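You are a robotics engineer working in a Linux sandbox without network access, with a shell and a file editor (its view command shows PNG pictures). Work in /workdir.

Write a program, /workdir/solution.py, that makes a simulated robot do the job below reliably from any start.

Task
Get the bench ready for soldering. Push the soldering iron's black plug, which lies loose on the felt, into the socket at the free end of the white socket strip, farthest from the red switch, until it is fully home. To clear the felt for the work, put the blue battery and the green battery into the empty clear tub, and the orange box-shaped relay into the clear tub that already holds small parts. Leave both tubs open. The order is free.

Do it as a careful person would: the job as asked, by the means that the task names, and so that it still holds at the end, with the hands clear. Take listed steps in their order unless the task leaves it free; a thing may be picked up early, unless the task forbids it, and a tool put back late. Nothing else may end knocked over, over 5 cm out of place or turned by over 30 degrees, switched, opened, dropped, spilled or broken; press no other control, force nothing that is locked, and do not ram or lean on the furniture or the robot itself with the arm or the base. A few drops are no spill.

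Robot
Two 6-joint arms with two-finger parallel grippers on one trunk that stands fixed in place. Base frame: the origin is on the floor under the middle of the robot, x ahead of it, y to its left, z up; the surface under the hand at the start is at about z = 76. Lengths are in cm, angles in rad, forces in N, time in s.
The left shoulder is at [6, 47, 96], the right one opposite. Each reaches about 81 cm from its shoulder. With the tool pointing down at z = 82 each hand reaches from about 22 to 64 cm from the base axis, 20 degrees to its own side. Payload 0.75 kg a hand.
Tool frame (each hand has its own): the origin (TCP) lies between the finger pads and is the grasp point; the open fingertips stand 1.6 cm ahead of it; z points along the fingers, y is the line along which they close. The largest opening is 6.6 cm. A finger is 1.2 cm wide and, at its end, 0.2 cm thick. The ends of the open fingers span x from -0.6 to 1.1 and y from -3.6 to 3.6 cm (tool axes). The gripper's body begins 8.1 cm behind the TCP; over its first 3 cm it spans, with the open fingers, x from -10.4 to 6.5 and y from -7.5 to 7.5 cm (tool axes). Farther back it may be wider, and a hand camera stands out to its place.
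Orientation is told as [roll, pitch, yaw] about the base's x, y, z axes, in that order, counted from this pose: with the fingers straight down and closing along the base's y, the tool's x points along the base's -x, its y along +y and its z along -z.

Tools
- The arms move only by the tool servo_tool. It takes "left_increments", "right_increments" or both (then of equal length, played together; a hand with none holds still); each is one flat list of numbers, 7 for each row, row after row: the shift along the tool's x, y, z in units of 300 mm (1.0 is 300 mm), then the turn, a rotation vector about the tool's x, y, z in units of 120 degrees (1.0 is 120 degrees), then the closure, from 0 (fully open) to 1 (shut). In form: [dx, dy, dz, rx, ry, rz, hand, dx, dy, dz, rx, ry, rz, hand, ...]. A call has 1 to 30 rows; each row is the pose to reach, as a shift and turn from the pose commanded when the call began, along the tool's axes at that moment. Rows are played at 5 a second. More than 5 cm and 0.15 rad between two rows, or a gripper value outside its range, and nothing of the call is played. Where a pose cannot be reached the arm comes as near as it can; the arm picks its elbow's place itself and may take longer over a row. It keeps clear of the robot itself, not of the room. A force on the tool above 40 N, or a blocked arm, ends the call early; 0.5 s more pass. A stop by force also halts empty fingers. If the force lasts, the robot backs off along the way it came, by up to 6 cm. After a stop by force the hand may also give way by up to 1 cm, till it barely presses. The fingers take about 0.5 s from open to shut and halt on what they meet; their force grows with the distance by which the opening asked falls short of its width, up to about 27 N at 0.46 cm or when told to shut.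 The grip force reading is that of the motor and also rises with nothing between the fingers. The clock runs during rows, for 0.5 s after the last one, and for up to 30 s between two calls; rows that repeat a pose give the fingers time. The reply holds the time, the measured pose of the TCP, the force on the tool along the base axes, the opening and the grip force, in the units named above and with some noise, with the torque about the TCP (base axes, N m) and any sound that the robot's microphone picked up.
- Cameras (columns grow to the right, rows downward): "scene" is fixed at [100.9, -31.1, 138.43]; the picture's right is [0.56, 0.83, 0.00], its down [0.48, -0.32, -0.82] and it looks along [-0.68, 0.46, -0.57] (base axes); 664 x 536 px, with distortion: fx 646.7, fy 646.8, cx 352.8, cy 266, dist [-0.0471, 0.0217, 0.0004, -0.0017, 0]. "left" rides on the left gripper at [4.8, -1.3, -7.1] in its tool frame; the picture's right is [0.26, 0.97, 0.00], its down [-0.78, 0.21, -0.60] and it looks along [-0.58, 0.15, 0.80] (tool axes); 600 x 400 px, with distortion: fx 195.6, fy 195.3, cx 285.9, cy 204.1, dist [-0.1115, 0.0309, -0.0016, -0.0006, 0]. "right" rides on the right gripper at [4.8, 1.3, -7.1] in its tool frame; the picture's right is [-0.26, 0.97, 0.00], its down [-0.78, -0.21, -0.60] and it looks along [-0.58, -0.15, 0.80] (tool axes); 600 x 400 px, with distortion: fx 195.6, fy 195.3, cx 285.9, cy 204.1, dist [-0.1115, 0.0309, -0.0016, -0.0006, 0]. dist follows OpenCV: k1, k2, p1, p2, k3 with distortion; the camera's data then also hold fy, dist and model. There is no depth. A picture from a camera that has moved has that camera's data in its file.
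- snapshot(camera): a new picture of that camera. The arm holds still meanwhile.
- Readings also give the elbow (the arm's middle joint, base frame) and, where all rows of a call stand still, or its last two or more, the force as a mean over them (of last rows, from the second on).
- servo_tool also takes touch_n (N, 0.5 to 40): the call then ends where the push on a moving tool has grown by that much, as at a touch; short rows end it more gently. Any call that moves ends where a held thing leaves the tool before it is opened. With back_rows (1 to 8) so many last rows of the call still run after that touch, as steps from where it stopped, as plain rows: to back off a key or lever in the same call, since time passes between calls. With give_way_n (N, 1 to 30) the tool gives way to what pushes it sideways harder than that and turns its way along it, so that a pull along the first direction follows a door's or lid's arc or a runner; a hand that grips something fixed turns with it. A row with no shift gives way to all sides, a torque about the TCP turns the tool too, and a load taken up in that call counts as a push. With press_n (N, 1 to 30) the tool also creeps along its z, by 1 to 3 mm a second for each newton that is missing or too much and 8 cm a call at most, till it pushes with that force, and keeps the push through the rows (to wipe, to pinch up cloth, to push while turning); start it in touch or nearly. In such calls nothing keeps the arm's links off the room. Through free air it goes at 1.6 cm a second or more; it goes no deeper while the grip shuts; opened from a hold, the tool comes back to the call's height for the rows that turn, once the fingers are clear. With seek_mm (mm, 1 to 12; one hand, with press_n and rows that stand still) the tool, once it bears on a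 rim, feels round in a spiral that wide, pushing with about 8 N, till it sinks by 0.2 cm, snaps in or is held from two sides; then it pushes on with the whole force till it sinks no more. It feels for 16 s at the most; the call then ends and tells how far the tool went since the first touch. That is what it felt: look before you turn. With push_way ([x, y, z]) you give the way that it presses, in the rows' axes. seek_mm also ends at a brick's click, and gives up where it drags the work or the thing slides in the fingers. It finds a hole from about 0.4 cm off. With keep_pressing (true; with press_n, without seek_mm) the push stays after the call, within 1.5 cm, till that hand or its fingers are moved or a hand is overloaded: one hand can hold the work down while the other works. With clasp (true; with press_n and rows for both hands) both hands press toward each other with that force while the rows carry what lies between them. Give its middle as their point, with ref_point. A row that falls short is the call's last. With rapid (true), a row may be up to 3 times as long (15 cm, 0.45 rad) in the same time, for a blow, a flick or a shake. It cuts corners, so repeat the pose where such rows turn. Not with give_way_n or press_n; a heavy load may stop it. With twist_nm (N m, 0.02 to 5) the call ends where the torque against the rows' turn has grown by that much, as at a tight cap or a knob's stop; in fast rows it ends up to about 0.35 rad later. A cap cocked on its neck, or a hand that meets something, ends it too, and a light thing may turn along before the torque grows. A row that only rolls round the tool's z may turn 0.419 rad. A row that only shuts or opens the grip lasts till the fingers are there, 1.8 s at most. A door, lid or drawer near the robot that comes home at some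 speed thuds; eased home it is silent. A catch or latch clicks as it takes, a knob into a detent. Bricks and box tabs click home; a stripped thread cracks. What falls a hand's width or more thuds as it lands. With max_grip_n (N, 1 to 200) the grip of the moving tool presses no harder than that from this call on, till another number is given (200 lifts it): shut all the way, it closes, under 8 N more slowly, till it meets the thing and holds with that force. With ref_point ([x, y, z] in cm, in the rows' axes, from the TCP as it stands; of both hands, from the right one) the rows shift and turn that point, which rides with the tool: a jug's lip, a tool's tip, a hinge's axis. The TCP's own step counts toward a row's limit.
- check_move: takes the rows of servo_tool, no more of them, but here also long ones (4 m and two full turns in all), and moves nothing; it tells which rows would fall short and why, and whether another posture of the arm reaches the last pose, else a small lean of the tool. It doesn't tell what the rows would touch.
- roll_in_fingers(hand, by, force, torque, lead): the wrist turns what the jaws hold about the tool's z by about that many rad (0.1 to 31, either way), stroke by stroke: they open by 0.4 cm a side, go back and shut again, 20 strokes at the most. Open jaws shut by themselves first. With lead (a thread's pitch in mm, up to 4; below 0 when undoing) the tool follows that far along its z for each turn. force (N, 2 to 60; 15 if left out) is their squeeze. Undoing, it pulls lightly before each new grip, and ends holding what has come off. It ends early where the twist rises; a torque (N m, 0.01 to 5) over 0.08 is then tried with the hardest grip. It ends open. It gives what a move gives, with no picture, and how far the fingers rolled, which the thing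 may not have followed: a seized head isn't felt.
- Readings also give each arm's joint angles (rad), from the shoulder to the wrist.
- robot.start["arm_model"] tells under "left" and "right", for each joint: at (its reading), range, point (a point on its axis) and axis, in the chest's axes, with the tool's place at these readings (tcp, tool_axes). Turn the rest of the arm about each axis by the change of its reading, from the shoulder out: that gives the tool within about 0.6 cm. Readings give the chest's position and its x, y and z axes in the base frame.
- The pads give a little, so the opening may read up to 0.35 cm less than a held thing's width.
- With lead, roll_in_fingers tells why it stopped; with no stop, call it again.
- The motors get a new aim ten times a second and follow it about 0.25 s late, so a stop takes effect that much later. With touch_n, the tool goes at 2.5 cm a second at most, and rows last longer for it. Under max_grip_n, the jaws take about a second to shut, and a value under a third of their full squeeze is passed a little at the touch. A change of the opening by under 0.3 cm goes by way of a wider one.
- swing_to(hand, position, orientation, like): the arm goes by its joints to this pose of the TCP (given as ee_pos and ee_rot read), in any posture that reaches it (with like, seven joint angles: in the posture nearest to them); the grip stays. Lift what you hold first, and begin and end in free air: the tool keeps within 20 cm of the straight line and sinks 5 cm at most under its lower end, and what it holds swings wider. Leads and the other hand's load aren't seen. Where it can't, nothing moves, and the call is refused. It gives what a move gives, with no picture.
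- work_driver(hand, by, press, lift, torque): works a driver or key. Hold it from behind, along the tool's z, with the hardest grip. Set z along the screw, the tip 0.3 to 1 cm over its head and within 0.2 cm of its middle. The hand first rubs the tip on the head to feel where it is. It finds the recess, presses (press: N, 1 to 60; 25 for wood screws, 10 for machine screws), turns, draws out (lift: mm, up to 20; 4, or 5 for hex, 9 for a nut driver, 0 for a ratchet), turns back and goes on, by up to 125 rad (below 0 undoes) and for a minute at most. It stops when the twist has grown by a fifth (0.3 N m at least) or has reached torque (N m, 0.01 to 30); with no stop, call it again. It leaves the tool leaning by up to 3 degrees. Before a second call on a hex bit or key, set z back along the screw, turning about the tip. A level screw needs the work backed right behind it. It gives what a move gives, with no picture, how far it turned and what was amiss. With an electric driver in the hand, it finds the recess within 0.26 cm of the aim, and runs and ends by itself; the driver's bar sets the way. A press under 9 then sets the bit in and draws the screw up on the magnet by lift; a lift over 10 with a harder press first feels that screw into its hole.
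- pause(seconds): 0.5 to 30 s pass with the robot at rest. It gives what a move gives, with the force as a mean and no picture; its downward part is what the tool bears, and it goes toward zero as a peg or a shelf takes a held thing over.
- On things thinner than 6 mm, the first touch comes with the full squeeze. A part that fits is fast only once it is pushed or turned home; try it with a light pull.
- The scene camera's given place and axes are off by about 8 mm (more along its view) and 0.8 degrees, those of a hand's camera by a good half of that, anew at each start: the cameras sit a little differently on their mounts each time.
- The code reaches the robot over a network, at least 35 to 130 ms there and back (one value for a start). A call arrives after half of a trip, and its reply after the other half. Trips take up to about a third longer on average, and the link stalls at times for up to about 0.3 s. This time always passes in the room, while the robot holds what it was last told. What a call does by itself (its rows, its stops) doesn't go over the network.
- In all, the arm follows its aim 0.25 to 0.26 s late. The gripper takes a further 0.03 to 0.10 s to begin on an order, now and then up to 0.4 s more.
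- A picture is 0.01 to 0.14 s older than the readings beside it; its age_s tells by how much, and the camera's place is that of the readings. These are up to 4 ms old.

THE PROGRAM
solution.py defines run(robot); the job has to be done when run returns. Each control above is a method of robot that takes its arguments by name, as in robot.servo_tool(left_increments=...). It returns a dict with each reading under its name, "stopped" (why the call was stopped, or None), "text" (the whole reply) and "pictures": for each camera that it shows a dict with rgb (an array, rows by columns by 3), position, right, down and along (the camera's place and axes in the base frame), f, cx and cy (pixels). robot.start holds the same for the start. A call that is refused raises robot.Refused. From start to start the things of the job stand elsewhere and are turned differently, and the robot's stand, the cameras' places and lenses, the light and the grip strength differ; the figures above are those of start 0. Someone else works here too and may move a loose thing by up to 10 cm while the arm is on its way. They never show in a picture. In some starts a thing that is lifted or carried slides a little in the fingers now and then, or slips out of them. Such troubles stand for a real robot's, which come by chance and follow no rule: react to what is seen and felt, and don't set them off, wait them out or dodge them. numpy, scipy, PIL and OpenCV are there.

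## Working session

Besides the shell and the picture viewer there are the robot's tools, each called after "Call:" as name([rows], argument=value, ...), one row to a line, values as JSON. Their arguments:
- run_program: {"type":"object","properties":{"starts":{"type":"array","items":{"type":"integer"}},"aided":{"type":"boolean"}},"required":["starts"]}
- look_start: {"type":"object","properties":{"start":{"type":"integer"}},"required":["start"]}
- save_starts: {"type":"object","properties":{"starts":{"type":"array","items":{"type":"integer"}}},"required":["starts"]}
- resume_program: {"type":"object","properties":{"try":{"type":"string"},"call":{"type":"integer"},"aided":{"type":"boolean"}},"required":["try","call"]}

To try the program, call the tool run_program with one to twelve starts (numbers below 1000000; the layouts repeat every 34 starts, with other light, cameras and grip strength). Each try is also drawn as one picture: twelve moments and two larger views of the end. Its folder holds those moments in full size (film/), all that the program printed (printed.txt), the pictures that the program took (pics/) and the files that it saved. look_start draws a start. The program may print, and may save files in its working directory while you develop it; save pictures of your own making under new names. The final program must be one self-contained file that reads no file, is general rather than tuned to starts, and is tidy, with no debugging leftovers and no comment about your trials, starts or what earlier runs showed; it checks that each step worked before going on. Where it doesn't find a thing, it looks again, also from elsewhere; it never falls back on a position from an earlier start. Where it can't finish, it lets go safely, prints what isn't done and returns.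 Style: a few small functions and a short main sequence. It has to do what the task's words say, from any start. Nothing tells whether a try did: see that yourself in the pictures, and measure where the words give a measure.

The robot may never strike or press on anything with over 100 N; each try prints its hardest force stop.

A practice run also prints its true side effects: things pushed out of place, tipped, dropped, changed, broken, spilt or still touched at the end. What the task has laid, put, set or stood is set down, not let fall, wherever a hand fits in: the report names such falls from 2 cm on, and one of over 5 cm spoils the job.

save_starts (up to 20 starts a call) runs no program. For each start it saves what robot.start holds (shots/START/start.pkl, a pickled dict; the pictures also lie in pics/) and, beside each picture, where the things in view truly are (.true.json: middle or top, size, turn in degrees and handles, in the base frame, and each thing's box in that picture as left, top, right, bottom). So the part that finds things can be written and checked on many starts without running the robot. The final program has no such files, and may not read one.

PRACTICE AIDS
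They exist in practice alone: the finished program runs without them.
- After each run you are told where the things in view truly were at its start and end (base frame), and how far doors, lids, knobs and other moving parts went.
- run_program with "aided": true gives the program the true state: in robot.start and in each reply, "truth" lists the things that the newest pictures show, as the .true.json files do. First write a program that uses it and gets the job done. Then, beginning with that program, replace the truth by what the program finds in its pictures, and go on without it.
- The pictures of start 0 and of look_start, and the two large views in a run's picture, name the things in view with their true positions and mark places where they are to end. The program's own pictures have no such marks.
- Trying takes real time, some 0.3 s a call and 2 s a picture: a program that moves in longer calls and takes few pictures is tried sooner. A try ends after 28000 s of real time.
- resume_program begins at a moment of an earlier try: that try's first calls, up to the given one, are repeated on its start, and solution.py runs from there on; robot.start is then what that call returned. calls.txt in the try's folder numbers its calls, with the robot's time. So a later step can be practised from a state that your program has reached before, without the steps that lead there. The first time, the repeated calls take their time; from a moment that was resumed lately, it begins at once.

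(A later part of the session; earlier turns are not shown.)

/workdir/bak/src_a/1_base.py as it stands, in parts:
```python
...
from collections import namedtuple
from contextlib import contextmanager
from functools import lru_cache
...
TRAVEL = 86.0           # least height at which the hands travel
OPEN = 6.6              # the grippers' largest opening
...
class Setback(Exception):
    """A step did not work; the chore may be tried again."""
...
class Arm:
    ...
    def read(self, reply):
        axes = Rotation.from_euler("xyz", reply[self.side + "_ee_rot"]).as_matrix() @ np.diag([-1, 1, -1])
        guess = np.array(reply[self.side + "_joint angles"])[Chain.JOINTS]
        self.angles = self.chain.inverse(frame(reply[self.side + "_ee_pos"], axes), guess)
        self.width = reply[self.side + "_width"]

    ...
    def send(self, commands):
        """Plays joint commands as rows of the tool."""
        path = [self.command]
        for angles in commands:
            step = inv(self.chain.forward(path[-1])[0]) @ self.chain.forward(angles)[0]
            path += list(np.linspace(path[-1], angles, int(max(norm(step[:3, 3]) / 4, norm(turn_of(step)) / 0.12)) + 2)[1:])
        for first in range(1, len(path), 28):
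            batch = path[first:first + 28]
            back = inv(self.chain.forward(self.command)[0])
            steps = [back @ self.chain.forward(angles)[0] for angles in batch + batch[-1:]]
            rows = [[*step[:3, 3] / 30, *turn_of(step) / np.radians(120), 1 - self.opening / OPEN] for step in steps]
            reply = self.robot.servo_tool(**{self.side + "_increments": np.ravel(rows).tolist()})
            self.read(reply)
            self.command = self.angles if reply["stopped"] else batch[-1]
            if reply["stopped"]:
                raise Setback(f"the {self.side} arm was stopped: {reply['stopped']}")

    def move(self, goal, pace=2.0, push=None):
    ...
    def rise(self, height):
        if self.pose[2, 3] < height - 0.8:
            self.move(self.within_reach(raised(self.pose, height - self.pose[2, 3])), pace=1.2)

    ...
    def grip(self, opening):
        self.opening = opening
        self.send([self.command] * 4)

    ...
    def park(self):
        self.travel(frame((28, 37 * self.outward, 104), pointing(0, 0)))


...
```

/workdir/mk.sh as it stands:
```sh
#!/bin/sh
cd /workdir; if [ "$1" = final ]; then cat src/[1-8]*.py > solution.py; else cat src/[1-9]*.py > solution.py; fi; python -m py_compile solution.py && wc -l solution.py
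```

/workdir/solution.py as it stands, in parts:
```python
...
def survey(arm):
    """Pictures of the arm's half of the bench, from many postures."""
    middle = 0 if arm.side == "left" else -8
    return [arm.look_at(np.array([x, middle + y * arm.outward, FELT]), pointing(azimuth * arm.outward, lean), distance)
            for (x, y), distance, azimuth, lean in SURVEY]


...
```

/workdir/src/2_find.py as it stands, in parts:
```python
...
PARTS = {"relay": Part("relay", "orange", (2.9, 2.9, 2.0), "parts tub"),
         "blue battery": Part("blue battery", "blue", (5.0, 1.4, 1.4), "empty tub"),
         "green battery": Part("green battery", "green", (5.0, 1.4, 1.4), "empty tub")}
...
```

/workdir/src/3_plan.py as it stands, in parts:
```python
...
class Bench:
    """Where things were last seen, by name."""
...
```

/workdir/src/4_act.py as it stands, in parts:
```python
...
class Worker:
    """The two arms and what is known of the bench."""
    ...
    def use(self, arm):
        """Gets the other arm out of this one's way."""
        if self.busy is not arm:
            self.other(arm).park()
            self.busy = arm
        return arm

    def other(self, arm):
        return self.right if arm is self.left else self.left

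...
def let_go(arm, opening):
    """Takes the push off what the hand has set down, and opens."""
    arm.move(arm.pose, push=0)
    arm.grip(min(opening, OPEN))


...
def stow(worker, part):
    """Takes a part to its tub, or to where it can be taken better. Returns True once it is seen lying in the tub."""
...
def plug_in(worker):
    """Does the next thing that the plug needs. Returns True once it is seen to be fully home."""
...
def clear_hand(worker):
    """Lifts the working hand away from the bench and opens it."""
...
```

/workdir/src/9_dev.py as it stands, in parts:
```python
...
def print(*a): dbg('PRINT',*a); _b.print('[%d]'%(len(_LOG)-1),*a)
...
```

```bash
cd /workdir && cat src/3_plan.py
```

```text
# ---------------------------------------------------------------- keeping clear

def hand_points(opening):
    """Points on the fingers and on the front of the gripper's body, in the tool's frame."""
    depths = np.arange(1.6, -7.5, -0.7)
    back, front, thick = (np.interp(-depths, (-1.6, 3.5, 7), sizes)
                          for sizes in ((-0.6, -1.2, -1.6), (0.9, 2.0, 3.3), (0.25, 2.2, 3.3)))
    fingers = [np.c_[x, side * (opening / 2 + y), depths]
               for x in (back, (back + front) / 2, front) for y in (0 * thick, thick) for side in (1, -1)]
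    body = [(x, y, -8.1) for x in (-3, 0, 3.5) for y in np.linspace(-7.5, 7.5, 9)]
    cameras = [(x, y, -8.1) for x in (-10.4, -7, 5, 6.5) for y in np.linspace(-3.5, 3.5, 5)]
    return np.concatenate(fingers + [body, cameras])


def from_tub(tub, points, inside=False):
    """Distances of points from a tub's wall, for things meant to be inside it or outside."""
    height = points[..., 2] - FELT
    out = norm(points[..., :2] - tub[:2, 3], axis=-1) - np.interp(height, (0, TUB_HEIGHT), (TUB_FOOT, TUB_RIM))
    return np.maximum(-out if inside else out - 0.3, height - TUB_HEIGHT - 0.2)


def from_strip(socket, points):
    local = carry(inv(socket), points)
    strip = np.max([abs(local[..., 0]) - 4.8, -5.8 - local[..., 1], local[..., 2]], 0)
    other_plug = np.maximum(norm(local[..., :2] - (0, 2 * PITCH), axis=-1) - 3.5, local[..., 2] - 2.7)
    return np.minimum(strip, other_plug)


def from_sleeve(points):
    """Distances of points in the plug's frame from its sleeve and the start of its cord."""
    return norm(points - np.clip(points[..., :1], 1.5, 4.5) * (1, 0, 0) - (0, 0, SLEEVE), axis=-1) - 0.45


def from_body(points):
    """Distances of points in the plug's frame from its body and pins."""
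    radii, heights = zip(*PLUG_PROFILE)
    out = norm(points[..., :2], axis=-1) - np.interp(points[..., 2], heights, radii, left=1.2)
    return np.max([out, points[..., 2] - PLUG_TOP, -points[..., 2]], 0)


class Bench:
    """Where things were last seen, by name."""

    def __init__(self):
        self.places = {}

    def room(self, points, within=None, skip=()):
        """The least distance of the points from the tall things; they may be within one of the tubs."""
        gaps = [9.0]
        for name, pose in self.places.items():
            if name.endswith("tub"):
                gaps.append(from_tub(pose, points, name == within).min())
            elif name == "socket" and name not in skip:
                gaps.append(from_strip(pose, points).min())
            elif name == "plug" and name not in skip:
                local = carry(inv(pose), points)
                gaps.append(min(from_body(local).min(), from_sleeve(local).min()) - 0.2)
        return min(gaps)

    def tub_round(self, pose):
        """The name of the tub in which this pose lies, if any."""
        return next((name for name, tub in self.places.items()
                     if name.endswith("tub") and norm(tub[:2, 3] - pose[:2, 3]) < TUB_FOOT + 0.5), None)


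def clutter(views, points):
    """How many of the low points are seen against bare felt in none of the views."""
    low = points[points[:, 2] < FELT + 2.5]
    felt = np.array([view.at("felt", low) for view in views])
    return np.sum(np.isfinite(felt).any(0) & ~(felt > 0.5).any(0))


def strain(arm, pose):
    """A cost for the posture in which the arm holds this pose; infinite if it cannot."""
    stretch = arm.chain.stretch(pose)
    roll = abs(arm.roll(pose))
    if not 25 < norm(stretch) <= REACH or roll > 135:
        return np.inf
    pitch = np.arctan2(stretch[2], norm(stretch[:2])) - np.arccos(norm(stretch) / 60.6)
    forearm = np.r_[np.cos(pitch) * stretch[:2] / norm(stretch[:2]), np.sin(pitch)]
    bend = np.degrees(np.arccos(np.clip(forearm @ pose[:3, 2], -1, 1)))
    return max(0, norm(stretch) - 54.5) / 4 + max(0, 22 - bend) / 6 + (roll / 120) ** 2


# ---------------------------------------------------------------- planning for the small parts

Grasp = namedtuple("Grasp", "cost arm pose held width opening")    # held: the thing's pose in the tool
TIPS = (0, -10, 10, -20, 20)


def corners(part):
    length, width, height = part.size
    if length > width:
        return np.concatenate([circle(width / 2, end, 8)[:, ::-1] for end in (-length / 2, length / 2)])
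    return np.array(list(itertools.product((-0.5, 0.5), repeat=3))) * part.size


def part_grasps(part, arm, pose, bench, views):
    """Ways to grasp a part, the best first."""
    within, found = bench.tub_round(pose), []
    for side, along, lean, sideways in itertools.product((0, 90, 180, 270), (0, -1.1, 1.1), range(-50, 51, 10), TIPS):
        width = part.size[side % 180 == 0]
        if width == part.size[0] and (along or sideways):       # flat faces are taken squarely
            continue
        axes = pointing(bearing(pose[:3, 0]) + side, lean, sideways)
        tool = frame(carry(pose, (along, 0, 0)) - axes @ (0.2, 0, 1.7 - part.size[2] / 2), axes)
        tool = raised(tool, pose[2, 3] - part.size[2] / 2 + 0.1 - carry(tool, hand_points(width))[:, 2].min())
        effort = strain(arm, tool) + abs(along) + abs(lean) / 25 + abs(sideways) / 12
        for spare in (1.6, 1.0) if np.isfinite(effort) else ():
            hand = carry(tool, hand_points(width + spare))
            room = bench.room(hand, within)
            if room > 0.1:
                cost = effort + max(0, 1 - room) * 2.5 + 0.3 * clutter(views, hand) * (within is None) + 1.6 - spare
                found.append(Grasp(cost, arm, tool, inv(tool) @ pose, width, width + spare))
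    return sorted(found, key=lambda grasp: grasp.cost)


def crowding(views, shape, azimuth):
    """The share of a part's place, with the fingers beside it, that is taken by coloured things."""
    if not views:
        return 0
    spots = grid((-2, -1.2), (2.1, 1.3), 0, 0.4).reshape(-1, 3) @ heading(azimuth).T + shape.mean(0)
    return np.nan_to_num(seen_mean(votes(views, "blue", spots) + votes(views, "green", spots)))


def tub_drop(part, grasp, bench, views=()):
    """The tool's pose that sets a held part on its tub's floor, beside what is there; None if there is none."""
    tub, hand, shape = bench.places[part.tub], hand_points(grasp.width + 0.8), carry(grasp.held, corners(part))
    lean = np.degrees(np.arcsin(-grasp.pose[2, 0]))
    best, least = None, np.inf
    for azimuth, tip, sideways in itertools.product(range(-180, 180, 20), TIPS + (-30, 30), TIPS):
        axes = pointing(azimuth, lean + tip, sideways)
        tool = frame(tub[:3, 3] - axes @ grasp.held[:3, 3], axes)
        tool = raised(tool, FELT + 0.25 - carry(tool, np.r_[shape, hand])[:, 2].min())
        effort = strain(grasp.arm, tool) + abs(tip) / 10 + abs(sideways) / (15 if grasp.width < part.size[0] else 8)
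        for along, across in itertools.product((0, -0.6, 0.6), (0, -1.3, 1.3)) if effort < least else ():
            shifted = frame(heading(azimuth) @ (along, across, 0)) @ tool
            above = raised(shifted, 0 if part.tub == "empty tub" else 2)
            room = min(bench.room(carry(above, hand), part.tub), bench.room(carry(above, shape), part.tub) + 0.2)
            cost = effort + max(0, 0.9 - room) * 4 + 6 * crowding(views, carry(shifted, shape), azimuth)
            if room > 0.1 and cost < least and np.isfinite(strain(grasp.arm, shifted)):
                best, least = shifted, cost
    return best


def felt_drop(part, grasp, bench, views):
    """The tool's pose that lays a held part on bare felt, as near to its tub as may be."""
    spots, hand = grid((33, -20), (52, 30), 0, 2.0).reshape(-1, 3), hand_points(grasp.opening)
    axes, tub = (grasp.pose @ grasp.held)[:3, :3], bench.places[part.tub]
    for spot in sorted(spots, key=lambda spot: norm(spot[:2] - tub[:2, 3]) + 0.3 * spot[0]):
        ground = np.concatenate([circle(radius, FELT) for radius in (1, 2.5, 4)]) + spot
        if bench.room(ground) > 2.5 and seen_mean(votes(views, "felt", ground)) > 0.97:
            for twist in (0, -30, 30, -60, 60):
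                tool = frame((*spot[:2], FELT + part.size[2] / 2), heading(twist) @ axes) @ inv(grasp.held)
                if strain(grasp.arm, tool) < 1 and bench.room(carry(tool, hand)) > 2:
                    return tool
    raise Setback("there is no way to its tub")


def plan_stowing(part, arms, pose, bench, views):
    """The best grasp for a part, and whether it serves to put the part into its tub."""
    grasps = sorted((grasp for arm in arms for grasp in part_grasps(part, arm, pose, bench, views)[:16]),
                    key=lambda grasp: grasp.cost)
    if not grasps:
        raise Setback("neither hand gets at it")
    for grasp in grasps:
        if grasp.cost < grasps[0].cost + 2.5 and grasp.width < TUB_FOOT and tub_drop(part, grasp, bench) is not None:
            return grasp, True
    return grasps[0], False


# ---------------------------------------------------------------- planning for the plug

Grip = namedtuple("Grip", "pose width cost")     # pose: the tool's, in the plug's frame
PLUG_WIDTH, SLEEVE_WIDTH, PLUG_OPENING = 3.35, 0.95, 5.4


def body_grips(leans):
    """Grips that hold the plug's body and leave its sleeve free."""
    for azimuth, lean in itertools.product(range(-180, 180, 6), leans):
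        tool = frame((0, 0, 3.15), pointing(azimuth, lean))
        room = min(from_sleeve(carry(tool @ frame((0, 0, -back)), hand_points(opening))).min()
                   for opening, back in ((3.4, 0), (4.4, 0), (PLUG_OPENING, 0), (PLUG_OPENING, 0.35)))
        if room > 0.15:
            yield Grip(tool, PLUG_WIDTH, max(0, 0.7 - room) * 2 + np.clip(lean - 35, 0, 24) / 8)


def sleeve_grips():
    """Grips on the plug's stiff sleeve, with the body in the camera's sight. They serve to shift it or to stand it up."""
    for roll, lean in itertools.product(range(-180, 180, 12), range(-45, 46, 15)):
        tool = frame((2.85, 0, SLEEVE), turn([np.radians(roll), 0, 0]) @ pointing(0, lean)) @ frame((-0.15, 0, -0.7))
        room = min(from_body(carry(tool, hand_points(opening))).min() for opening in (SLEEVE_WIDTH, 3))
        if room > 0.15:
            yield Grip(tool, SLEEVE_WIDTH, 1 + max(0, 0.5 - room) * 2)


def room_for(grip, plug, bench):
    """The room that the hand has on its way to a grip on the plug, opened no more than it must be."""
    hand = np.concatenate([carry(plug @ grip.pose @ frame((0, 0, -back)), hand_points(width + 1))
                           for back, width in ((0, grip.width), (2, grip.width), (3.5, PLUG_WIDTH))])
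    return min(bench.room(hand, skip=("plug",)), 2 * (hand[:, 2].min() - FELT))


def grip_cost(arm, grip, plug, bench):
    cost = strain(arm, plug @ grip.pose)
    if np.isfinite(cost):
        room = room_for(grip, plug, bench)
        cost += max(0, 1.4 - room) * 2 if room > 0.1 else np.inf
    return cost


def seatings(arm, bench):
    """The grips with which the arm can bring the plug into the socket: cost, grip and the plug's pose there."""
    ways = []
    for grip, half_turn in itertools.product(body_grips(range(24, 51, 3)), (0, 180)):
        seat = bench.places["socket"] @ frame(axes=heading(half_turn))
        cost = grip.cost + 0.5 * (half_turn > 0) + max(strain(arm, raised(seat, height) @ grip.pose) for height in (0, 3))
        hand = carry(raised(seat, -1) @ grip.pose, hand_points(OPEN))
        if np.isfinite(cost) and bench.room(hand, skip=("plug", "socket")) > 0.6:
            ways.append((cost, grip, seat))
    return sorted(ways, key=lambda way: way[0])


def plan_plugging(arm, plug, ways, bench):
    """The best of the ways for a plug at this pose; its cost is infinite if none works."""
    best = np.inf, None, None
    for cost, grip, seat in ways:
        twist = np.degrees(norm(turn_of(seat @ inv(plug))))
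        cost += (twist / 70) ** 2
        if twist < 150 and cost < best[0]:
            cost += grip_cost(arm, grip, plug, bench)
            if cost < best[0]:
                best = cost, grip, seat
    return best


def places_to_stand(arm, plug, ways, bench, views):
    """Poses on bare felt near the plug, the best first, each with the cost of going there and of plugging in from there."""
    middle, yaw = (plug @ PLUG_MIDDLE)[:3, 3], bearing(plug[:3, 0])
    shifts = np.concatenate([circle(radius, count=count) for radius, count in ((0, 1), (4, 8), (8, 12), (12, 16))])
    stands = []
    for shift, twist in itertools.product(shifts, (0, -25, 25, -50, 50)):
        stand, likely = (frame((*(middle + moved * shift)[:2], FELT), heading(yaw + turned * twist))
                         for moved, turned in ((1, 1), (0.85, 0.5)))       # the cord pulls it part of the way back
        ground = carry(stand, np.r_[circle(2.5), circle(1.0, count=8)])
        bare = np.mean((votes(views, "felt", ground) > 0.5) | (norm(ground[:, :2] - middle[:2], axis=1) < 4.5))
        if bare > 0.85 and bench.room(carry(stand, np.r_[PLUG_BODY, PLUG_SLEEVE]), skip=("plug",)) > 1.5:
            later = min(plan_plugging(arm, likely, ways, bench)[0], norm(stand[:2, 3] - arm.chain.shoulder[:2]) / 4)
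            stands.append((later + norm(shift) / 7 + abs(twist) / 50, stand))
    return sorted(stands, key=lambda option: option[0])


def eased(stand, grip):
    """The standing pose, tipped as far as needed to keep the hand from lying flat, and the angle of that."""
    along = (stand @ grip.pose)[:3, 2]
    axis, excess = np.cross(along, (0, 0, -1)), max(0, np.arccos(np.clip(-along[2], -1, 1)) - np.radians(55))
    return frame(stand[:3, 3], turn(axis / (norm(axis) + 1e-9) * excess) @ stand[:3, :3]), np.degrees(excess)


def plan_shifting(arms, plug, ways, bench, views):
    """A small move that stands the plug where it is easier to plug in from: cost, arm, grip and the new pose."""
    picks = [(grip.cost + grip_cost(arm, grip, plug, bench), arm, grip)
             for grip in (*body_grips(range(0, 100, 9)), *sleeve_grips()) for arm in arms]
    picks = sorted((pick for pick in picks if np.isfinite(pick[0])), key=lambda pick: pick[0])
    best = np.inf, None, None, None
    for (later, stand), (cost, arm, grip) in itertools.product(places_to_stand(arms[0], plug, ways, bench, views), picks):
        stand, excess = eased(stand, grip)
        cost += later + excess / 4
        if cost < best[0]:
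            cost += grip_cost(arm, grip, stand, bench)
            if cost < best[0]:
                best = cost, arm, grip, stand
    return best
```

```bash
cd /workdir && cat src/4_act.py && cat src/9_dev.py
```

```text
# ---------------------------------------------------------------- looking

class Worker:
    """The two arms and what is known of the bench."""

    def __init__(self, robot):
        self.arms = self.left, self.right = Arm(robot, "left"), Arm(robot, "right")
        self.bench, self.survey, self.busy, self.seatings = Bench(), None, None, None

    def use(self, arm):
        """Gets the other arm out of this one's way."""
        if self.busy is not arm:
            self.other(arm).park()
            self.busy = arm
        return arm

    def other(self, arm):
        return self.right if arm is self.left else self.left

    def find(self, name, views, region):
        if name in PARTS:
            return find_part(PARTS[name], views, region)
        if name in TUBS:
            return find_tub(name, views, region, self.bench.places)
        if name == "plug" and "socket" in self.bench.places:
            return find_plug(views, region, self.bench.places["socket"])
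        return self.bench.places.get("socket", find_strip(views))

    def look_round(self):
        """Surveys the whole bench and notes where things are; the first time, it calibrates the arms."""
        views = [view for arm in self.arms for view in survey(self.use(arm))]
        if self.survey is None:
            calibrate(self.arms, views)
        self.survey = views
        for name in ("socket", "plug", *TUBS, *PARTS):
            pose = self.find(name, views, WHOLE_BENCH)
            if pose is not None:
                self.bench.places[name] = pose

    def place_of(self, name):
        """Where a thing was last seen; if nowhere, both arms look for it."""
        if name not in self.bench.places:
            self.look_round()
        if name not in self.bench.places:
            raise Setback(f"the {name} is nowhere to be seen")
        return self.bench.places[name]

    def locate(self, name, arm=None):
        """Finds a thing afresh near its last place, looking closely first, then from higher up."""
        spot = self.place_of(name)
        arm = self.use(arm or min(self.arms, key=lambda arm: norm(arm.chain.shoulder - spot[:3, 3])))
        for distance, swings, radius in ((15, (-28, 0, 28), 9), (27, (-30, 0, 30), 20), (15, (-40, 0, 40), 9)):
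            views = arm.look_over(spot, distance, swings)
            pose = self.find(name, views, around(spot, radius))
            if pose is not None:
                self.bench.places[name] = pose
                if distance == 15 and norm(pose[:2, 3] - spot[:2, 3]) < 4:
                    return pose, views
                spot = pose
        del self.bench.places[name]
        raise Setback(f"the {name} is not where it was")


# ---------------------------------------------------------------- handling

def lower(arm, goal, give=0.5):
    """Goes down to the goal in small steps, but no farther once it is held back. Returns what is left."""
    for height in np.arange(arm.pose[2, 3] - goal[2, 3] - 0.35, -0.35, -0.35).clip(0):
        arm.move(raised(goal, height), push=0)
        if arm.pose[2, 3] - goal[2, 3] - height > give:
            break
    return arm.pose[2, 3] - goal[2, 3]


def shut_on(arm, width):
    arm.grip(0)
    if abs(arm.width - width + 0.1) > 0.5:
        found = arm.width
        arm.grip(min(OPEN, max(found, width) + 1.2))
        raise Setback(f"the fingers shut to {found:.1f} cm, not to {width:.1f}")


def check_hold(arm):
    if not arm.holding:
        raise Setback("it has slipped out of the fingers")


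def let_go(arm, opening):
    """Takes the push off what the hand has set down, and opens."""
    arm.move(arm.pose, push=0)
    arm.grip(min(opening, OPEN))


def set_down(arm, goal, feel=1.5):
    """Lowers what the hand holds until it rests, feeling for that over the last part of the way, and lets go."""
    arm.travel(raised(goal, TUB_HEIGHT + 1.5))
    arm.settle(raised(goal, TUB_HEIGHT + 1), 0.3, 2)
    check_hold(arm)
    arm.move(raised(goal, feel), pace=0.6)
    lower(arm, goal)
    let_go(arm, arm.width + 1.0)


@contextmanager
def putting_back(arm, place):
    """After a setback, what the hand still holds goes back to the place where it was taken."""
    try:
        yield
    except Setback:
        if arm.holding:
            set_down(arm, place @ inv(arm.held))
        raise


# ---------------------------------------------------------------- the small parts

def pick_part(part, grasp):
    arm, pose = grasp.arm, grasp.pose @ grasp.held
    arm.grip(grasp.opening)
    latest = find_part(part, [arm.look_at(pose[:3, 3], grasp.pose[:3, :3], 6)], around(pose, 5))
    if latest is None or norm(latest[:2, 3] - pose[:2, 3]) > 0.8:
        raise Setback("it has moved")
    arm.move(raised(grasp.pose, 7))
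    arm.settle(raised(grasp.pose, 4), 0.25, 3)
    arm.move(raised(grasp.pose, 2.3), pace=0.6)
    if lower(arm, grasp.pose) > 0.6:
        raise Setback("the fingers met something on their way down")
    arm.grip(grasp.width + 0.6)
    arm.move(grasp.pose, push=2)
    shut_on(arm, grasp.width)
    arm.held = grasp.held


def put_in_tub(worker, part, grasp, views):
    """Carries the held part to its tub, makes sure that the tub is still there, and sets the part down in it."""
    arm = grasp.arm
    for _ in range(3):
        tub, drop = worker.bench.places[part.tub], tub_drop(part, grasp, worker.bench, views)
        if drop is None:
            break
        latest = worker.find(part.tub, [arm.look_at(tub[:3, 3] + (0, 0, 4), drop[:3, :3], 8)], around(tub, 3))
        check_hold(arm)
        if latest is not None and norm(latest[:2, 3] - tub[:2, 3]) < 0.7:
            return set_down(arm, drop, feel=3.6)
        views = worker.locate(part.tub, arm)[1]
    raise Setback(f"the hand does not get into the {part.tub}")


def stow(worker, part):
    """Takes a part to its tub, or to where it can be taken better. Returns True once it is seen lying in the tub."""
    bench = worker.bench
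    tub, tub_views = worker.locate(part.tub)
    if lies_in(part, tub, tub_views):
        return True
    pose, views = worker.locate(part.name)
    grasp, direct = plan_stowing(part, worker.arms, pose, bench, views)
    halfway = None if direct else felt_drop(part, grasp, bench, worker.survey)
    worker.use(grasp.arm)
    pick_part(part, grasp)
    with putting_back(grasp.arm, pose):
        if direct:
            put_in_tub(worker, part, grasp, tub_views)
        else:
            set_down(grasp.arm, halfway)
            bench.places[part.name] = halfway @ grasp.held
    return False


# ---------------------------------------------------------------- the plug

def measure_socket(worker):
    """Finds the socket exactly, from postures like the one for plugging in, and the grips that serve there."""
    socket = worker.place_of("socket")
    for distance in (13, 9):
        views = worker.use(worker.left).look_over(socket @ frame((0, 2.5, 0)), distance, (-15, 0, 20))
        socket = find_socket(views, socket)
        if socket is None:
            del worker.bench.places["socket"]
            raise Setback("the socket's rings are not where they should be")
    worker.bench.places["socket"] = socket
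    worker.seatings = seatings(worker.left, worker.bench)


def plug_in_socket(worker):
    """The plug's pose if its pins are in the socket, else None."""
    socket = worker.bench.places["socket"]
    views = worker.use(worker.left).look_over(socket, 9, (-30, 0, 30))
    plug, score = best_plug(views, [socket @ frame((0, 0, -depth), heading(half_turn))
                                    for depth in (0.6, PIN) for half_turn in (0, 180)])
    x, y, z = carry(inv(socket), plug[:3, 3])
    return plug if score > 0.4 and np.hypot(x, y) < 0.4 and z < -0.25 else None


def pick_plug(arm, plug, grip, views, bench):
    """Grasps the plug, looking at it again on the way."""
    spare = 1 + np.clip(2 * room_for(grip, plug, bench) - 1, 0, 1)
    arm.grip(PLUG_WIDTH + spare)
    arm.travel(plug @ grip.pose @ frame((0, 0, -7)))
    for back in (7, 3.5):
        arm.settle(plug @ grip.pose @ frame((0, 0, -back)), 0.3, 2)
        views = views + [arm.look()]
        latest, share = fit_plug(views[-1:], plug, (0.3, 0.05, 0.05))
        if share < 0.5 or norm(latest[:3, 3] - plug[:3, 3]) > 0.8:
            raise Setback("it has moved")
        plug = fit_plug(views, plug, searches=(3, 2))[0]
    arm.grip(grip.width + spare)
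    arm.settle(plug @ grip.pose @ frame((0, 0, -2.5)), 0.2, 2)
    arm.move(plug @ grip.pose @ frame((0, 0, -1)), pace=0.7)
    arm.settle(plug @ grip.pose, 0.15, 4)
    shut_on(arm, grip.width)
    arm.held = frame((0, (inv(grip.pose) - inv(arm.pose) @ plug)[1, 3], 0)) @ inv(arm.pose) @ plug     # the pads centre it


def measure_held(arm):
    """The plug's pose in the tool, from a new picture: it may have slid or swung between the pads."""
    check_hold(arm)
    view, best, most = arm.look(), None, 0.6
    for x, z, swing in itertools.product((0, -0.5, 0.5), (0, -0.5, 0.5), (0, -0.25, 0.25)):
        pose, share = fit_plug([view], view.tool @ nudge([x, 0, z, 0, swing, 0]) @ arm.held, (0.4, 0.12, 0.01), (8, 5, 3, 2))
        if share > most:
            best, most = pose, share
        if most > 0.85:
            break
    if best is None:
        raise Setback("it does not sit in the fingers as it should")
    arm.held = inv(view.tool) @ best
    return arm.held


def shift(arm, stand):
    """Lifts the held plug just clear and stands it on its pins at a place nearby."""
    arm.move(raised(arm.pose, 1 + 2.5 * (1 - (arm.pose @ arm.held)[2, 2])), pace=0.5)
    goal = stand @ inv(measure_held(arm))
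    arm.move(raised(goal, max(1, arm.pose[2, 3] - goal[2, 3])), pace=0.7)
    goal = stand @ inv(measure_held(arm))
    arm.move(raised(goal, 1), pace=0.7)
    lower(arm, raised(goal, -0.2))


def hover(arm, goal):
    """Comes down step by step to just above the goal, until the hand is exactly over it."""
    for height in (1.0, 0.7, 0.5, 0.4, 0.35, 0.3, 0.3, 0.3):
        arm.move(raised(goal, height))
        if height < 0.5 and norm((arm.pose - goal)[:2, 3]) < 0.08:
            break


def insert(arm, seat):
    """Feels for the holes with the pins and slides them in as far as the fingers allow.

    The pins are set down just short of the holes, as they slide away from the shoulder when pressed."""
    arm.travel(raised(seat, 2) @ inv(measure_held(arm)))
    for short, across in [(0.1, 0)] * 3 + [(0.2, 0), (0, 0), (0.1, 0.12), (0.1, -0.12), (0.3, 0), (0.15, 0.25), (0.15, -0.25)]:
        aim = frame(heading(bearing(arm.chain.shoulder - seat[:3, 3])) @ (short, across, 0)) @ seat
        arm.move(raised(aim, 1.4) @ inv(arm.held))
        goal = aim @ inv(measure_held(arm))
        hover(arm, goal)
        arm.move(raised(goal, -0.1), pace=0.25, push=0)
        arm.move(raised(goal, -1.0), pace=0.3, push=0)
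        if arm.pose[2, 3] < goal[2, 3] - 0.27:
            return arm.move(raised(seat, -1.2) @ inv(arm.held), push=9)
        arm.move(raised(goal, 0.8), push=0)
    raise Setback("the pins do not find the holes")


def draw_back(arm):
    """Lets the plug go and draws the fingers away from it."""
    let_go(arm, arm.width + 2)
    arm.move(arm.pose @ frame((0, 0, -5.5)), pace=0.7)


def push_home(arm, socket, gap):
    """Pushes on the middle of the plug's top with the shut fingertips."""
    top = carry(socket, (0, 0, PLUG_TOP - PIN))
    ways = [pointing(bearing(top - arm.chain.shoulder), lean) for lean in range(20, 60, 3)]
    tip = min((frame(top - axes @ (0.7, 0, 1.6), axes) for axes in ways), key=lambda tip: strain(arm, tip) - tip[2, 0])
    arm.grip(0)
    arm.travel(raised(tip, 3))
    hover(arm, raised(tip, gap))
    arm.move(tip, pace=0.3, push=0)
    for _ in range(2):
        arm.move(raised(tip, -0.2), push=25)
    arm.move(raised(tip, 3), push=0)


def plug_in(worker):
    """Does the next thing that the plug needs. Returns True once it is seen to be fully home."""
    bench = worker.bench
    if worker.seatings is None:
        measure_socket(worker)
    elif (plug := plug_in_socket(worker)) is not None:
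        bench.places["plug"] = plug
        gap = plug[2, 3] + PIN - bench.places["socket"][2, 3]
        if gap < 0.15:
            return True
        push_home(worker.left, bench.places["socket"], gap)
        return False
    plug, views = worker.locate("plug", worker.left)
    cost, grip, seat = plan_plugging(worker.left, plug, worker.seatings, bench)
    cost += 10 * (plug[2, 2] < 0.9 or plug[2, 3] > FELT + 2)      # a fallen plug is better stood up first
    other_cost, arm, other_grip, stand = plan_shifting(worker.arms, plug, worker.seatings, bench, views + worker.survey) \
        if cost > 5 else (np.inf, None, None, None)
    if np.isinf(min(cost, other_cost)):
        raise Setback("neither hand gets at it")
    if cost <= other_cost + 1:
        arm, stand = worker.left, None
    pick_plug(worker.use(arm), plug, grip if stand is None else other_grip, views, bench)
    with putting_back(arm, plug):
        if stand is None:
            insert(arm, seat)
        else:
            shift(arm, stand)
            bench.places["plug"] = stand
    draw_back(arm)
    return False


# ---------------------------------------------------------------- the job

def clear_hand(worker):
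    """Lifts the working hand away from the bench and opens it."""
    arm = worker.busy
    if arm.holding:
        let_go(arm, arm.width + 1.2)
    arm.rise(TRAVEL)
    arm.grip(OPEN)


def see_to(worker, name, steps):
    """Takes steps toward one item of the job until it is seen to be done."""
    for _ in range(steps):
        try:
            if plug_in(worker) if name == "plug" else stow(worker, PARTS[name]):
                return True
        except Setback as setback:
            print(f"{name}: {setback}")
        clear_hand(worker)
    return False


def run(robot):
    worker = Worker(robot)
    worker.left.park()
    left_to_do = [*PARTS, "plug"]
    for steps in (4, 8):
        left_to_do = [name for name in left_to_do if not see_to(worker, name, steps)]
    worker.busy.park()
    print("Not done: " + ", ".join(left_to_do) if left_to_do else "The bench is ready.")


# ======== development only
import pickle as _pk, builtins as _b, traceback as _tb
_LOG=[]; _f=open('dbg.txt','w'); _T={}
np.set_printoptions(precision=2,suppress=True,linewidth=200)
def dbg(*a): _b.print('[%d]'%(len(_LOG)-1),*a,file=_f,flush=True)
def print(*a): dbg('PRINT',*a); _b.print('[%d]'%(len(_LOG)-1),*a)
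def _sh(p):
    if isinstance(p,np.ndarray) and p.shape==(4,4): return str(p[:3,3])+' y%.1f t%.1f'%(bearing(p[:3,0]),np.degrees(np.arccos(min(1,abs(p[2,2])))))
    if isinstance(p,dict): return {k:_sh(v) for k,v in p.items()}
    if isinstance(p,Grip): return 'grip w%.1f az%.0f lean%.0f'%(p.width,bearing(p.pose[:3,2]),np.degrees(np.arccos(-p.pose[2,2])))
    if isinstance(p,Grasp): return 'c%.1f %s %s w%.1f o%.1f'%(p.cost,p.arm.side,_sh(p.pose),p.width,p.opening)
    if isinstance(p,tuple): return ' '.join(str(_sh(v)) for v in p)
    if isinstance(p,float): return round(float(p),2)
    if isinstance(p,list): return 'list%d'%len(p)
    if isinstance(p,Arm): return p.side
    return p
class _R:
    def __init__(s,r): s.r=r; s.start=r.start; s.Refused=r.Refused; _LOG.append(('start',dict(r.start)))
    def __getattr__(s,n):
        def f(**k):
            r=getattr(s.r,n)(**k); d=dict(r); d['args']=k; d['pictures']={c:dict(q,rgb=cv2.imencode('.png',q['rgb'])[1]) for c,q in r.get('pictures',{}).items()}; _LOG.append((n+' '+'/'.join(x.name for x in _tb.extract_stack()[:-1] if x.name in _names),d))
            for t in d.get('truth',[]): _T[t['name'],t['centre'][0]>99]=t
            return r
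        return f
_names={'survey','locate','pick_part','put_in_tub','set_down','measure_socket','plug_in_socket','pick_plug','insert','measure_held','push_home','hover','lower','let_go','shift','grip','draw_back','clear_hand','putting_back'}
def _true(n):
    for t,r in _LOG[::-1]:
        if 'truth' in r: return [(x['centre'],x['yaw'],x.get('tilt')) for x in r['truth'] if n in x['name']]
def _wrap(name,true=None):
    f=globals()[name]
    def g(*a,**k):
        r=f(*a,**k); dbg(name,a[0].name if isinstance(a[0],Part) else a[0] if isinstance(a[0],str) else '',_sh(r),'TRUE %s'%_true(true(a)) if true and _true('x') is not None else ''); return r
    globals()[name]=g
_wrap('find_part',lambda a:'power relay' if a[0].name=='relay' else 'battery'); _wrap('find_tub',lambda a:'spare tub' if a[0]=='empty tub' else 'parts tub'); _wrap('find_plug',lambda a:'iron plug')
for _n in ('find_strip','find_socket','lower','lies_in','tub_drop','felt_drop','plan_stowing','plan_shifting','plug_in_socket'): _wrap(_n)
_fp=fit_plug; _FIT=[0,0,0]; _mh=measure_held
def measure_held(arm):
    _FIT[1:]=0,0; h0=arm.held
    try: return _mh(arm)
    finally: p=arm.pose@arm.held; dbg('held',_sh(p),'slid',carry(arm.held,(0,0,2.3))-carry(h0,(0,0,2.3)),np.degrees(turn_of(arm.held@inv(h0))).round(0),'share %.2f/%d'%(_FIT[2],_FIT[1]),'c',carry(p,(.8,0,2.1)),'TRUE',_true('iron plug'))
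def fit_plug(*a,**k):
    r=_fp(*a,**k)
    _FIT[:]=[r[1],_FIT[1]+1,max(r[1],_FIT[2])]
    if not any(x.name in('best_plug','measure_held') for x in _tb.extract_stack()) and len(a[0])>1: dbg('fit_plug',len(a[0]),_sh(r),'zaxis',np.degrees(r[0][:2,2]),'c',carry(r[0],(.8,0,2.1)),'TRUE',_true('iron plug'))
    return r
_cal=calibrate
def calibrate(arms,v):
    _cal(arms,v)
    for arm in arms: dbg('cal',arm.side,np.degrees(arm.errors[:6]),arm.errors[6:9],np.degrees(arm.errors[9:12]),arm.errors[12:]); _LOG[0][1]['errors_'+arm.side]=arm.errors
_pp=plan_plugging
def plan_plugging(*a):
    r=_pp(*a)
    if not any(x.name=='plan_shifting' for x in _tb.extract_stack()): dbg('plan_plugging',_sh(r))
    return r
_bp=best_plug
def best_plug(*a):
    r=_bp(*a); dbg('  best_plug',_sh(r),'zaxis',np.degrees(r[0][:2,2]),'TRUE',_true('iron plug')); return r
_mv=Arm.move
def _move(s,goal,*a,**k):
    _mv(s,goal,*a,**k); p=s.pose; r=_LOG[-1][1]
    dbg('   mv',_LOG[-1][0][11:],goal[:3,3],'err',p[:3,3]-goal[:3,3],np.degrees(turn_of(p@inv(goal))).round(1),'F',r[s.side+'_ft_force'],'w',s.width)
Arm.move=_move
_run=run
_ONLY=globals().get('ONLY')
_see=see_to
def see_to(w,name,steps): return True if _ONLY and name not in _ONLY else _see(w,name,steps)
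def run(robot):
    try: _run(_R(robot))
    finally: _pk.dump(_LOG,open('log.pkl','wb'))
```

```bash
cd /workdir && cp -r src bak/src_b && python - <<'E'
import re
p='src/1_base.py'; s=open(p).read()
s=s.replace('''            reply = self.robot.servo_tool(**{self.side + "_increments": np.ravel(rows).tolist()})
            self.read(reply)
''','''            try:
                reply = self.robot.servo_tool(**{self.side + "_increments": np.ravel(rows).tolist()})
            except self.robot.Refused as refusal:
                raise Setback(f"the {self.side} arm's move was refused: {refusal}") from refusal
            self.read(reply)
''')
open(p,'w').write(s)
p='src/4_act.py'; s=open(p).read()
old=s[s.index('def clear_hand(worker):'):]
new='''def clear_hand(worker, park=False):
    """Lifts the working hand away from the bench and opens it."""
    arm = worker.busy
    for _ in range(3):
        with suppress(Setback):
            if arm.holding:
                let_go(arm, arm.width + 1.2)
            arm.rise(TRAVEL)
            arm.grip(OPEN)
            return arm.park() if park else None


def see_to(worker, name, steps):
    """Takes steps toward one item of the job until it is seen to be done."""
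    for _ in range(steps):
        try:
            if plug_in(worker) if name == "plug" else stow(worker, PARTS[name]):
                return True
        except Setback as setback:
            print(f"{name}: {setback}")
        clear_hand(worker)
    return False


def run(robot):
    worker = Worker(robot)
    left_to_do = [*PARTS, "plug"]
    for steps in (5, 10):
        left_to_do = [name for name in left_to_do if not see_to(worker, name, steps)]
    clear_hand(worker, park=True)
    print("Not done: " + ", ".join(left_to_do) if left_to_do else "The bench is ready.")
'''
s=s.replace(old,new)
open(p,'w').write(s)
p='src/1_base.py'; s=open(p).read()
s=s.replace('from contextlib import contextmanager','from contextlib import contextmanager, suppress')
open(p,'w').write(s)
E
grep -n "busy" src/4_act.py; cat tools/sum.sh tools/show.sh; cat tools/lay.py
```

```text
10:        self.bench, self.survey, self.busy, self.seatings = Bench(), None, None, None
14:        if self.busy is not arm:
16:            self.busy = arm
324:    arm = worker.busy
#!/bin/sh
# sum.sh run : short account of every start of a run
for d in /workdir/runs/$1*; do echo "== $d pokes $(grep -c 'fit_plug.*' /dev/null) $(grep -c 'mv insert/hover' $d/dbg.txt) hovers; $(grep -c 'plug_in_socket \[' $d/dbg.txt) in-socket looks"; grep -E "PRINT|plan_plugging|plan_shifting" $d/dbg.txt | sed 's/  */ /g; s/\[ /[/g; s/ \]/]/g' | cut -c1-150; done
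#!/bin/sh
# show.sh run from to [grep]
awk -v a=$2 -v b=$3 '{n=$1; gsub(/[\[\]]/,"",n); if (n+0>=a && n+0<=b) print}' /workdir/runs/$1*/dbg.txt | grep -v "mv survey\|mv locate" | grep -E "${4:-.}" | sed 's/  */ /g; s/\[ /[/g; s/ \]/]/g' | cut -c1-190
"""offline planner harness on true layouts"""
exec(open('/workdir/tools/dev.py').read())
LAY=pickle.load(open('/workdir/view/layouts.pkl','rb'))
def votes(views,layer,points): return np.ones(points.shape[:-1])*(layer=='felt')
def clutter(views,points): return 0
def layout(s):
    st=pickle.load(open(f'/workdir/shots/{s}/start.pkl','rb')); arms=[Arm(Fake(st),h) for h in ('left','right')]
    g=lambda n:[t for t in LAY[s] if n in t['name']]
    B=Bench(); P=lambda t,z:frame((*t['centre'][:2],z),heading(t['yaw']))
    B.places['socket']=frame(g('socket')[0]['centre'][:2]+[80]); B.places['plug']=true_plug(g('iron plug')[0])
    B.places['plug'][2,3]=76
    B.places['empty tub']=frame(g('spare tub')[0]['centre'][:2]+[76]); B.places['parts tub']=frame(g('parts tub')[0]['centre'][:2]+[76])
    b=g('penlight'); B.places['blue battery']=P(b[0],76.7); B.places['green battery']=P(b[1],76.7); B.places['relay']=P(g('power relay')[0],77)
    return arms,B
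def ang(p): return 'lean%3.0f side%3.0f'%(np.degrees(np.arcsin(-p[2,0])),np.degrees(np.arcsin(p[2,1])))
def sim_part(name,arms,B):
    part=PARTS[name]; pose=B.places[name]; out=''
    for k in range(3):
        try: p=plan_stowing(part,arms,pose,B,[1])
        except Setback: return out+' NONE',9
        g,direct=p; out+=' [%s c%.1f w%.1f o%.1f %s]'%(g.arm.side[0],g.cost,g.width,g.opening,ang(g.pose))
        if direct: return out+' drop '+ang(tub_drop(part,g,B)),k+g.cost/10
        try: d=felt_drop(part,g,B,[1])
        except Setback: return out+' NO FELT',9
        pose=d@g.held; out+=' ->%s'%pose[:2,3].round()
    return out+' LOOP',9
def gaz(g): p=g.pose; return '%s az%4.0f lean%3.0f'%('body' if g.width>2 else 'SLEEVE%+.0f'%np.sign(p[0,0]),bearing(p[:3,2]),np.degrees(np.arccos(-p[2,2])))
def sim_plug(arms,B,W,kept=.5):
    plug=B.places['plug']; p0=plug.copy(); out=''; res=9
    for k in range(4):
        cost,grip,seat=plan_plugging(arms[0],plug,W,B)
        cost+=10*(plug[2,2]<.9 or plug[2,3]>78)
        oc,arm,og,stand=plan_shifting(arms,plug,W,B,[1]) if cost>5 else (np.inf,None,None,None)
        if np.isinf(min(cost,oc)): out+=' NONE'; break
        if cost<=oc+1:
            out+=' direct c%.1f %s seat%4.0f twist%4.0f room%.1f wrist %.1f %.1f'%(cost,gaz(grip),bearing(seat[:3,0]),np.degrees(norm(turn_of(seat@inv(plug)))),room_for(grip,plug,B),norm(arms[0].chain.stretch(plug@grip.pose)),norm(arms[0].chain.stretch(seat@grip.pose))); res=k+min(cost,9)/10; break
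        tw=wrap(bearing(stand[:3,0])-bearing(plug[:3,0]))
        out+=' (%.1f) shift %s c%.1f %s by %s tw%.0f ex%.0f roll%.0f;'%(cost,arm.side[0],oc,gaz(og),(stand-plug)[:2,3].round(),tw,np.degrees(np.arccos(min(1,stand[2,2]))),arm.roll(plug@og.pose))
        plug=frame((*(.85*stand+.15*plug)[:2,3],76),heading(bearing(plug[:3,0])+kept*tw)); B.places['plug']=plug
    B.places['plug']=p0
    return out,res
```

```bash
cd /workdir && python - <<'E'
p='src/4_act.py'; s=open(p).read()
old=s[s.index('def clear_hand(worker, park=False):'):]
new='''def clear_hand(arm, park=False):
    """Lets go of what the hand holds, lifts it away from the bench and opens it."""
    for _ in range(3):
        with suppress(Setback):
            if arm.holding:
                let_go(arm, arm.width + 1.2)
            arm.rise(TRAVEL)
            arm.grip(OPEN)
            if park:
                arm.park()
            return


def see_to(worker, name, steps):
    """Takes steps toward one item of the job until it is seen to be done."""
    for _ in range(steps):
        try:
            if plug_in(worker) if name == "plug" else stow(worker, PARTS[name]):
                return True
        except Setback as setback:
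            print(f"{name}: {setback}")
        clear_hand(worker.busy)
    return False


def run(robot):
    worker = Worker(robot)
    clear_hand(worker.busy, park=True)
    left_to_do = [*PARTS, "plug"]
    for steps in (5, 10):
        left_to_do = [name for name in left_to_do if not see_to(worker, name, steps)]
    clear_hand(worker.busy, park=True)
    print("Not done: " + ", ".join(left_to_do) if left_to_do else "The bench is ready.")
'''
s=s.replace(old,new)
s=s.replace("self.bench, self.survey, self.busy, self.seatings = Bench(), None, None, None","self.bench, self.busy, self.survey, self.seatings = Bench(), self.left, None, None")
s=s.replace('views = [view for arm in self.arms for view in survey(self.use(arm))]','views = [view for arm in (self.other(self.busy), self.busy) for view in survey(self.use(arm))]')
open(p,'w').write(s)
E
./mk.sh
```

```text
1404 solution.py
```

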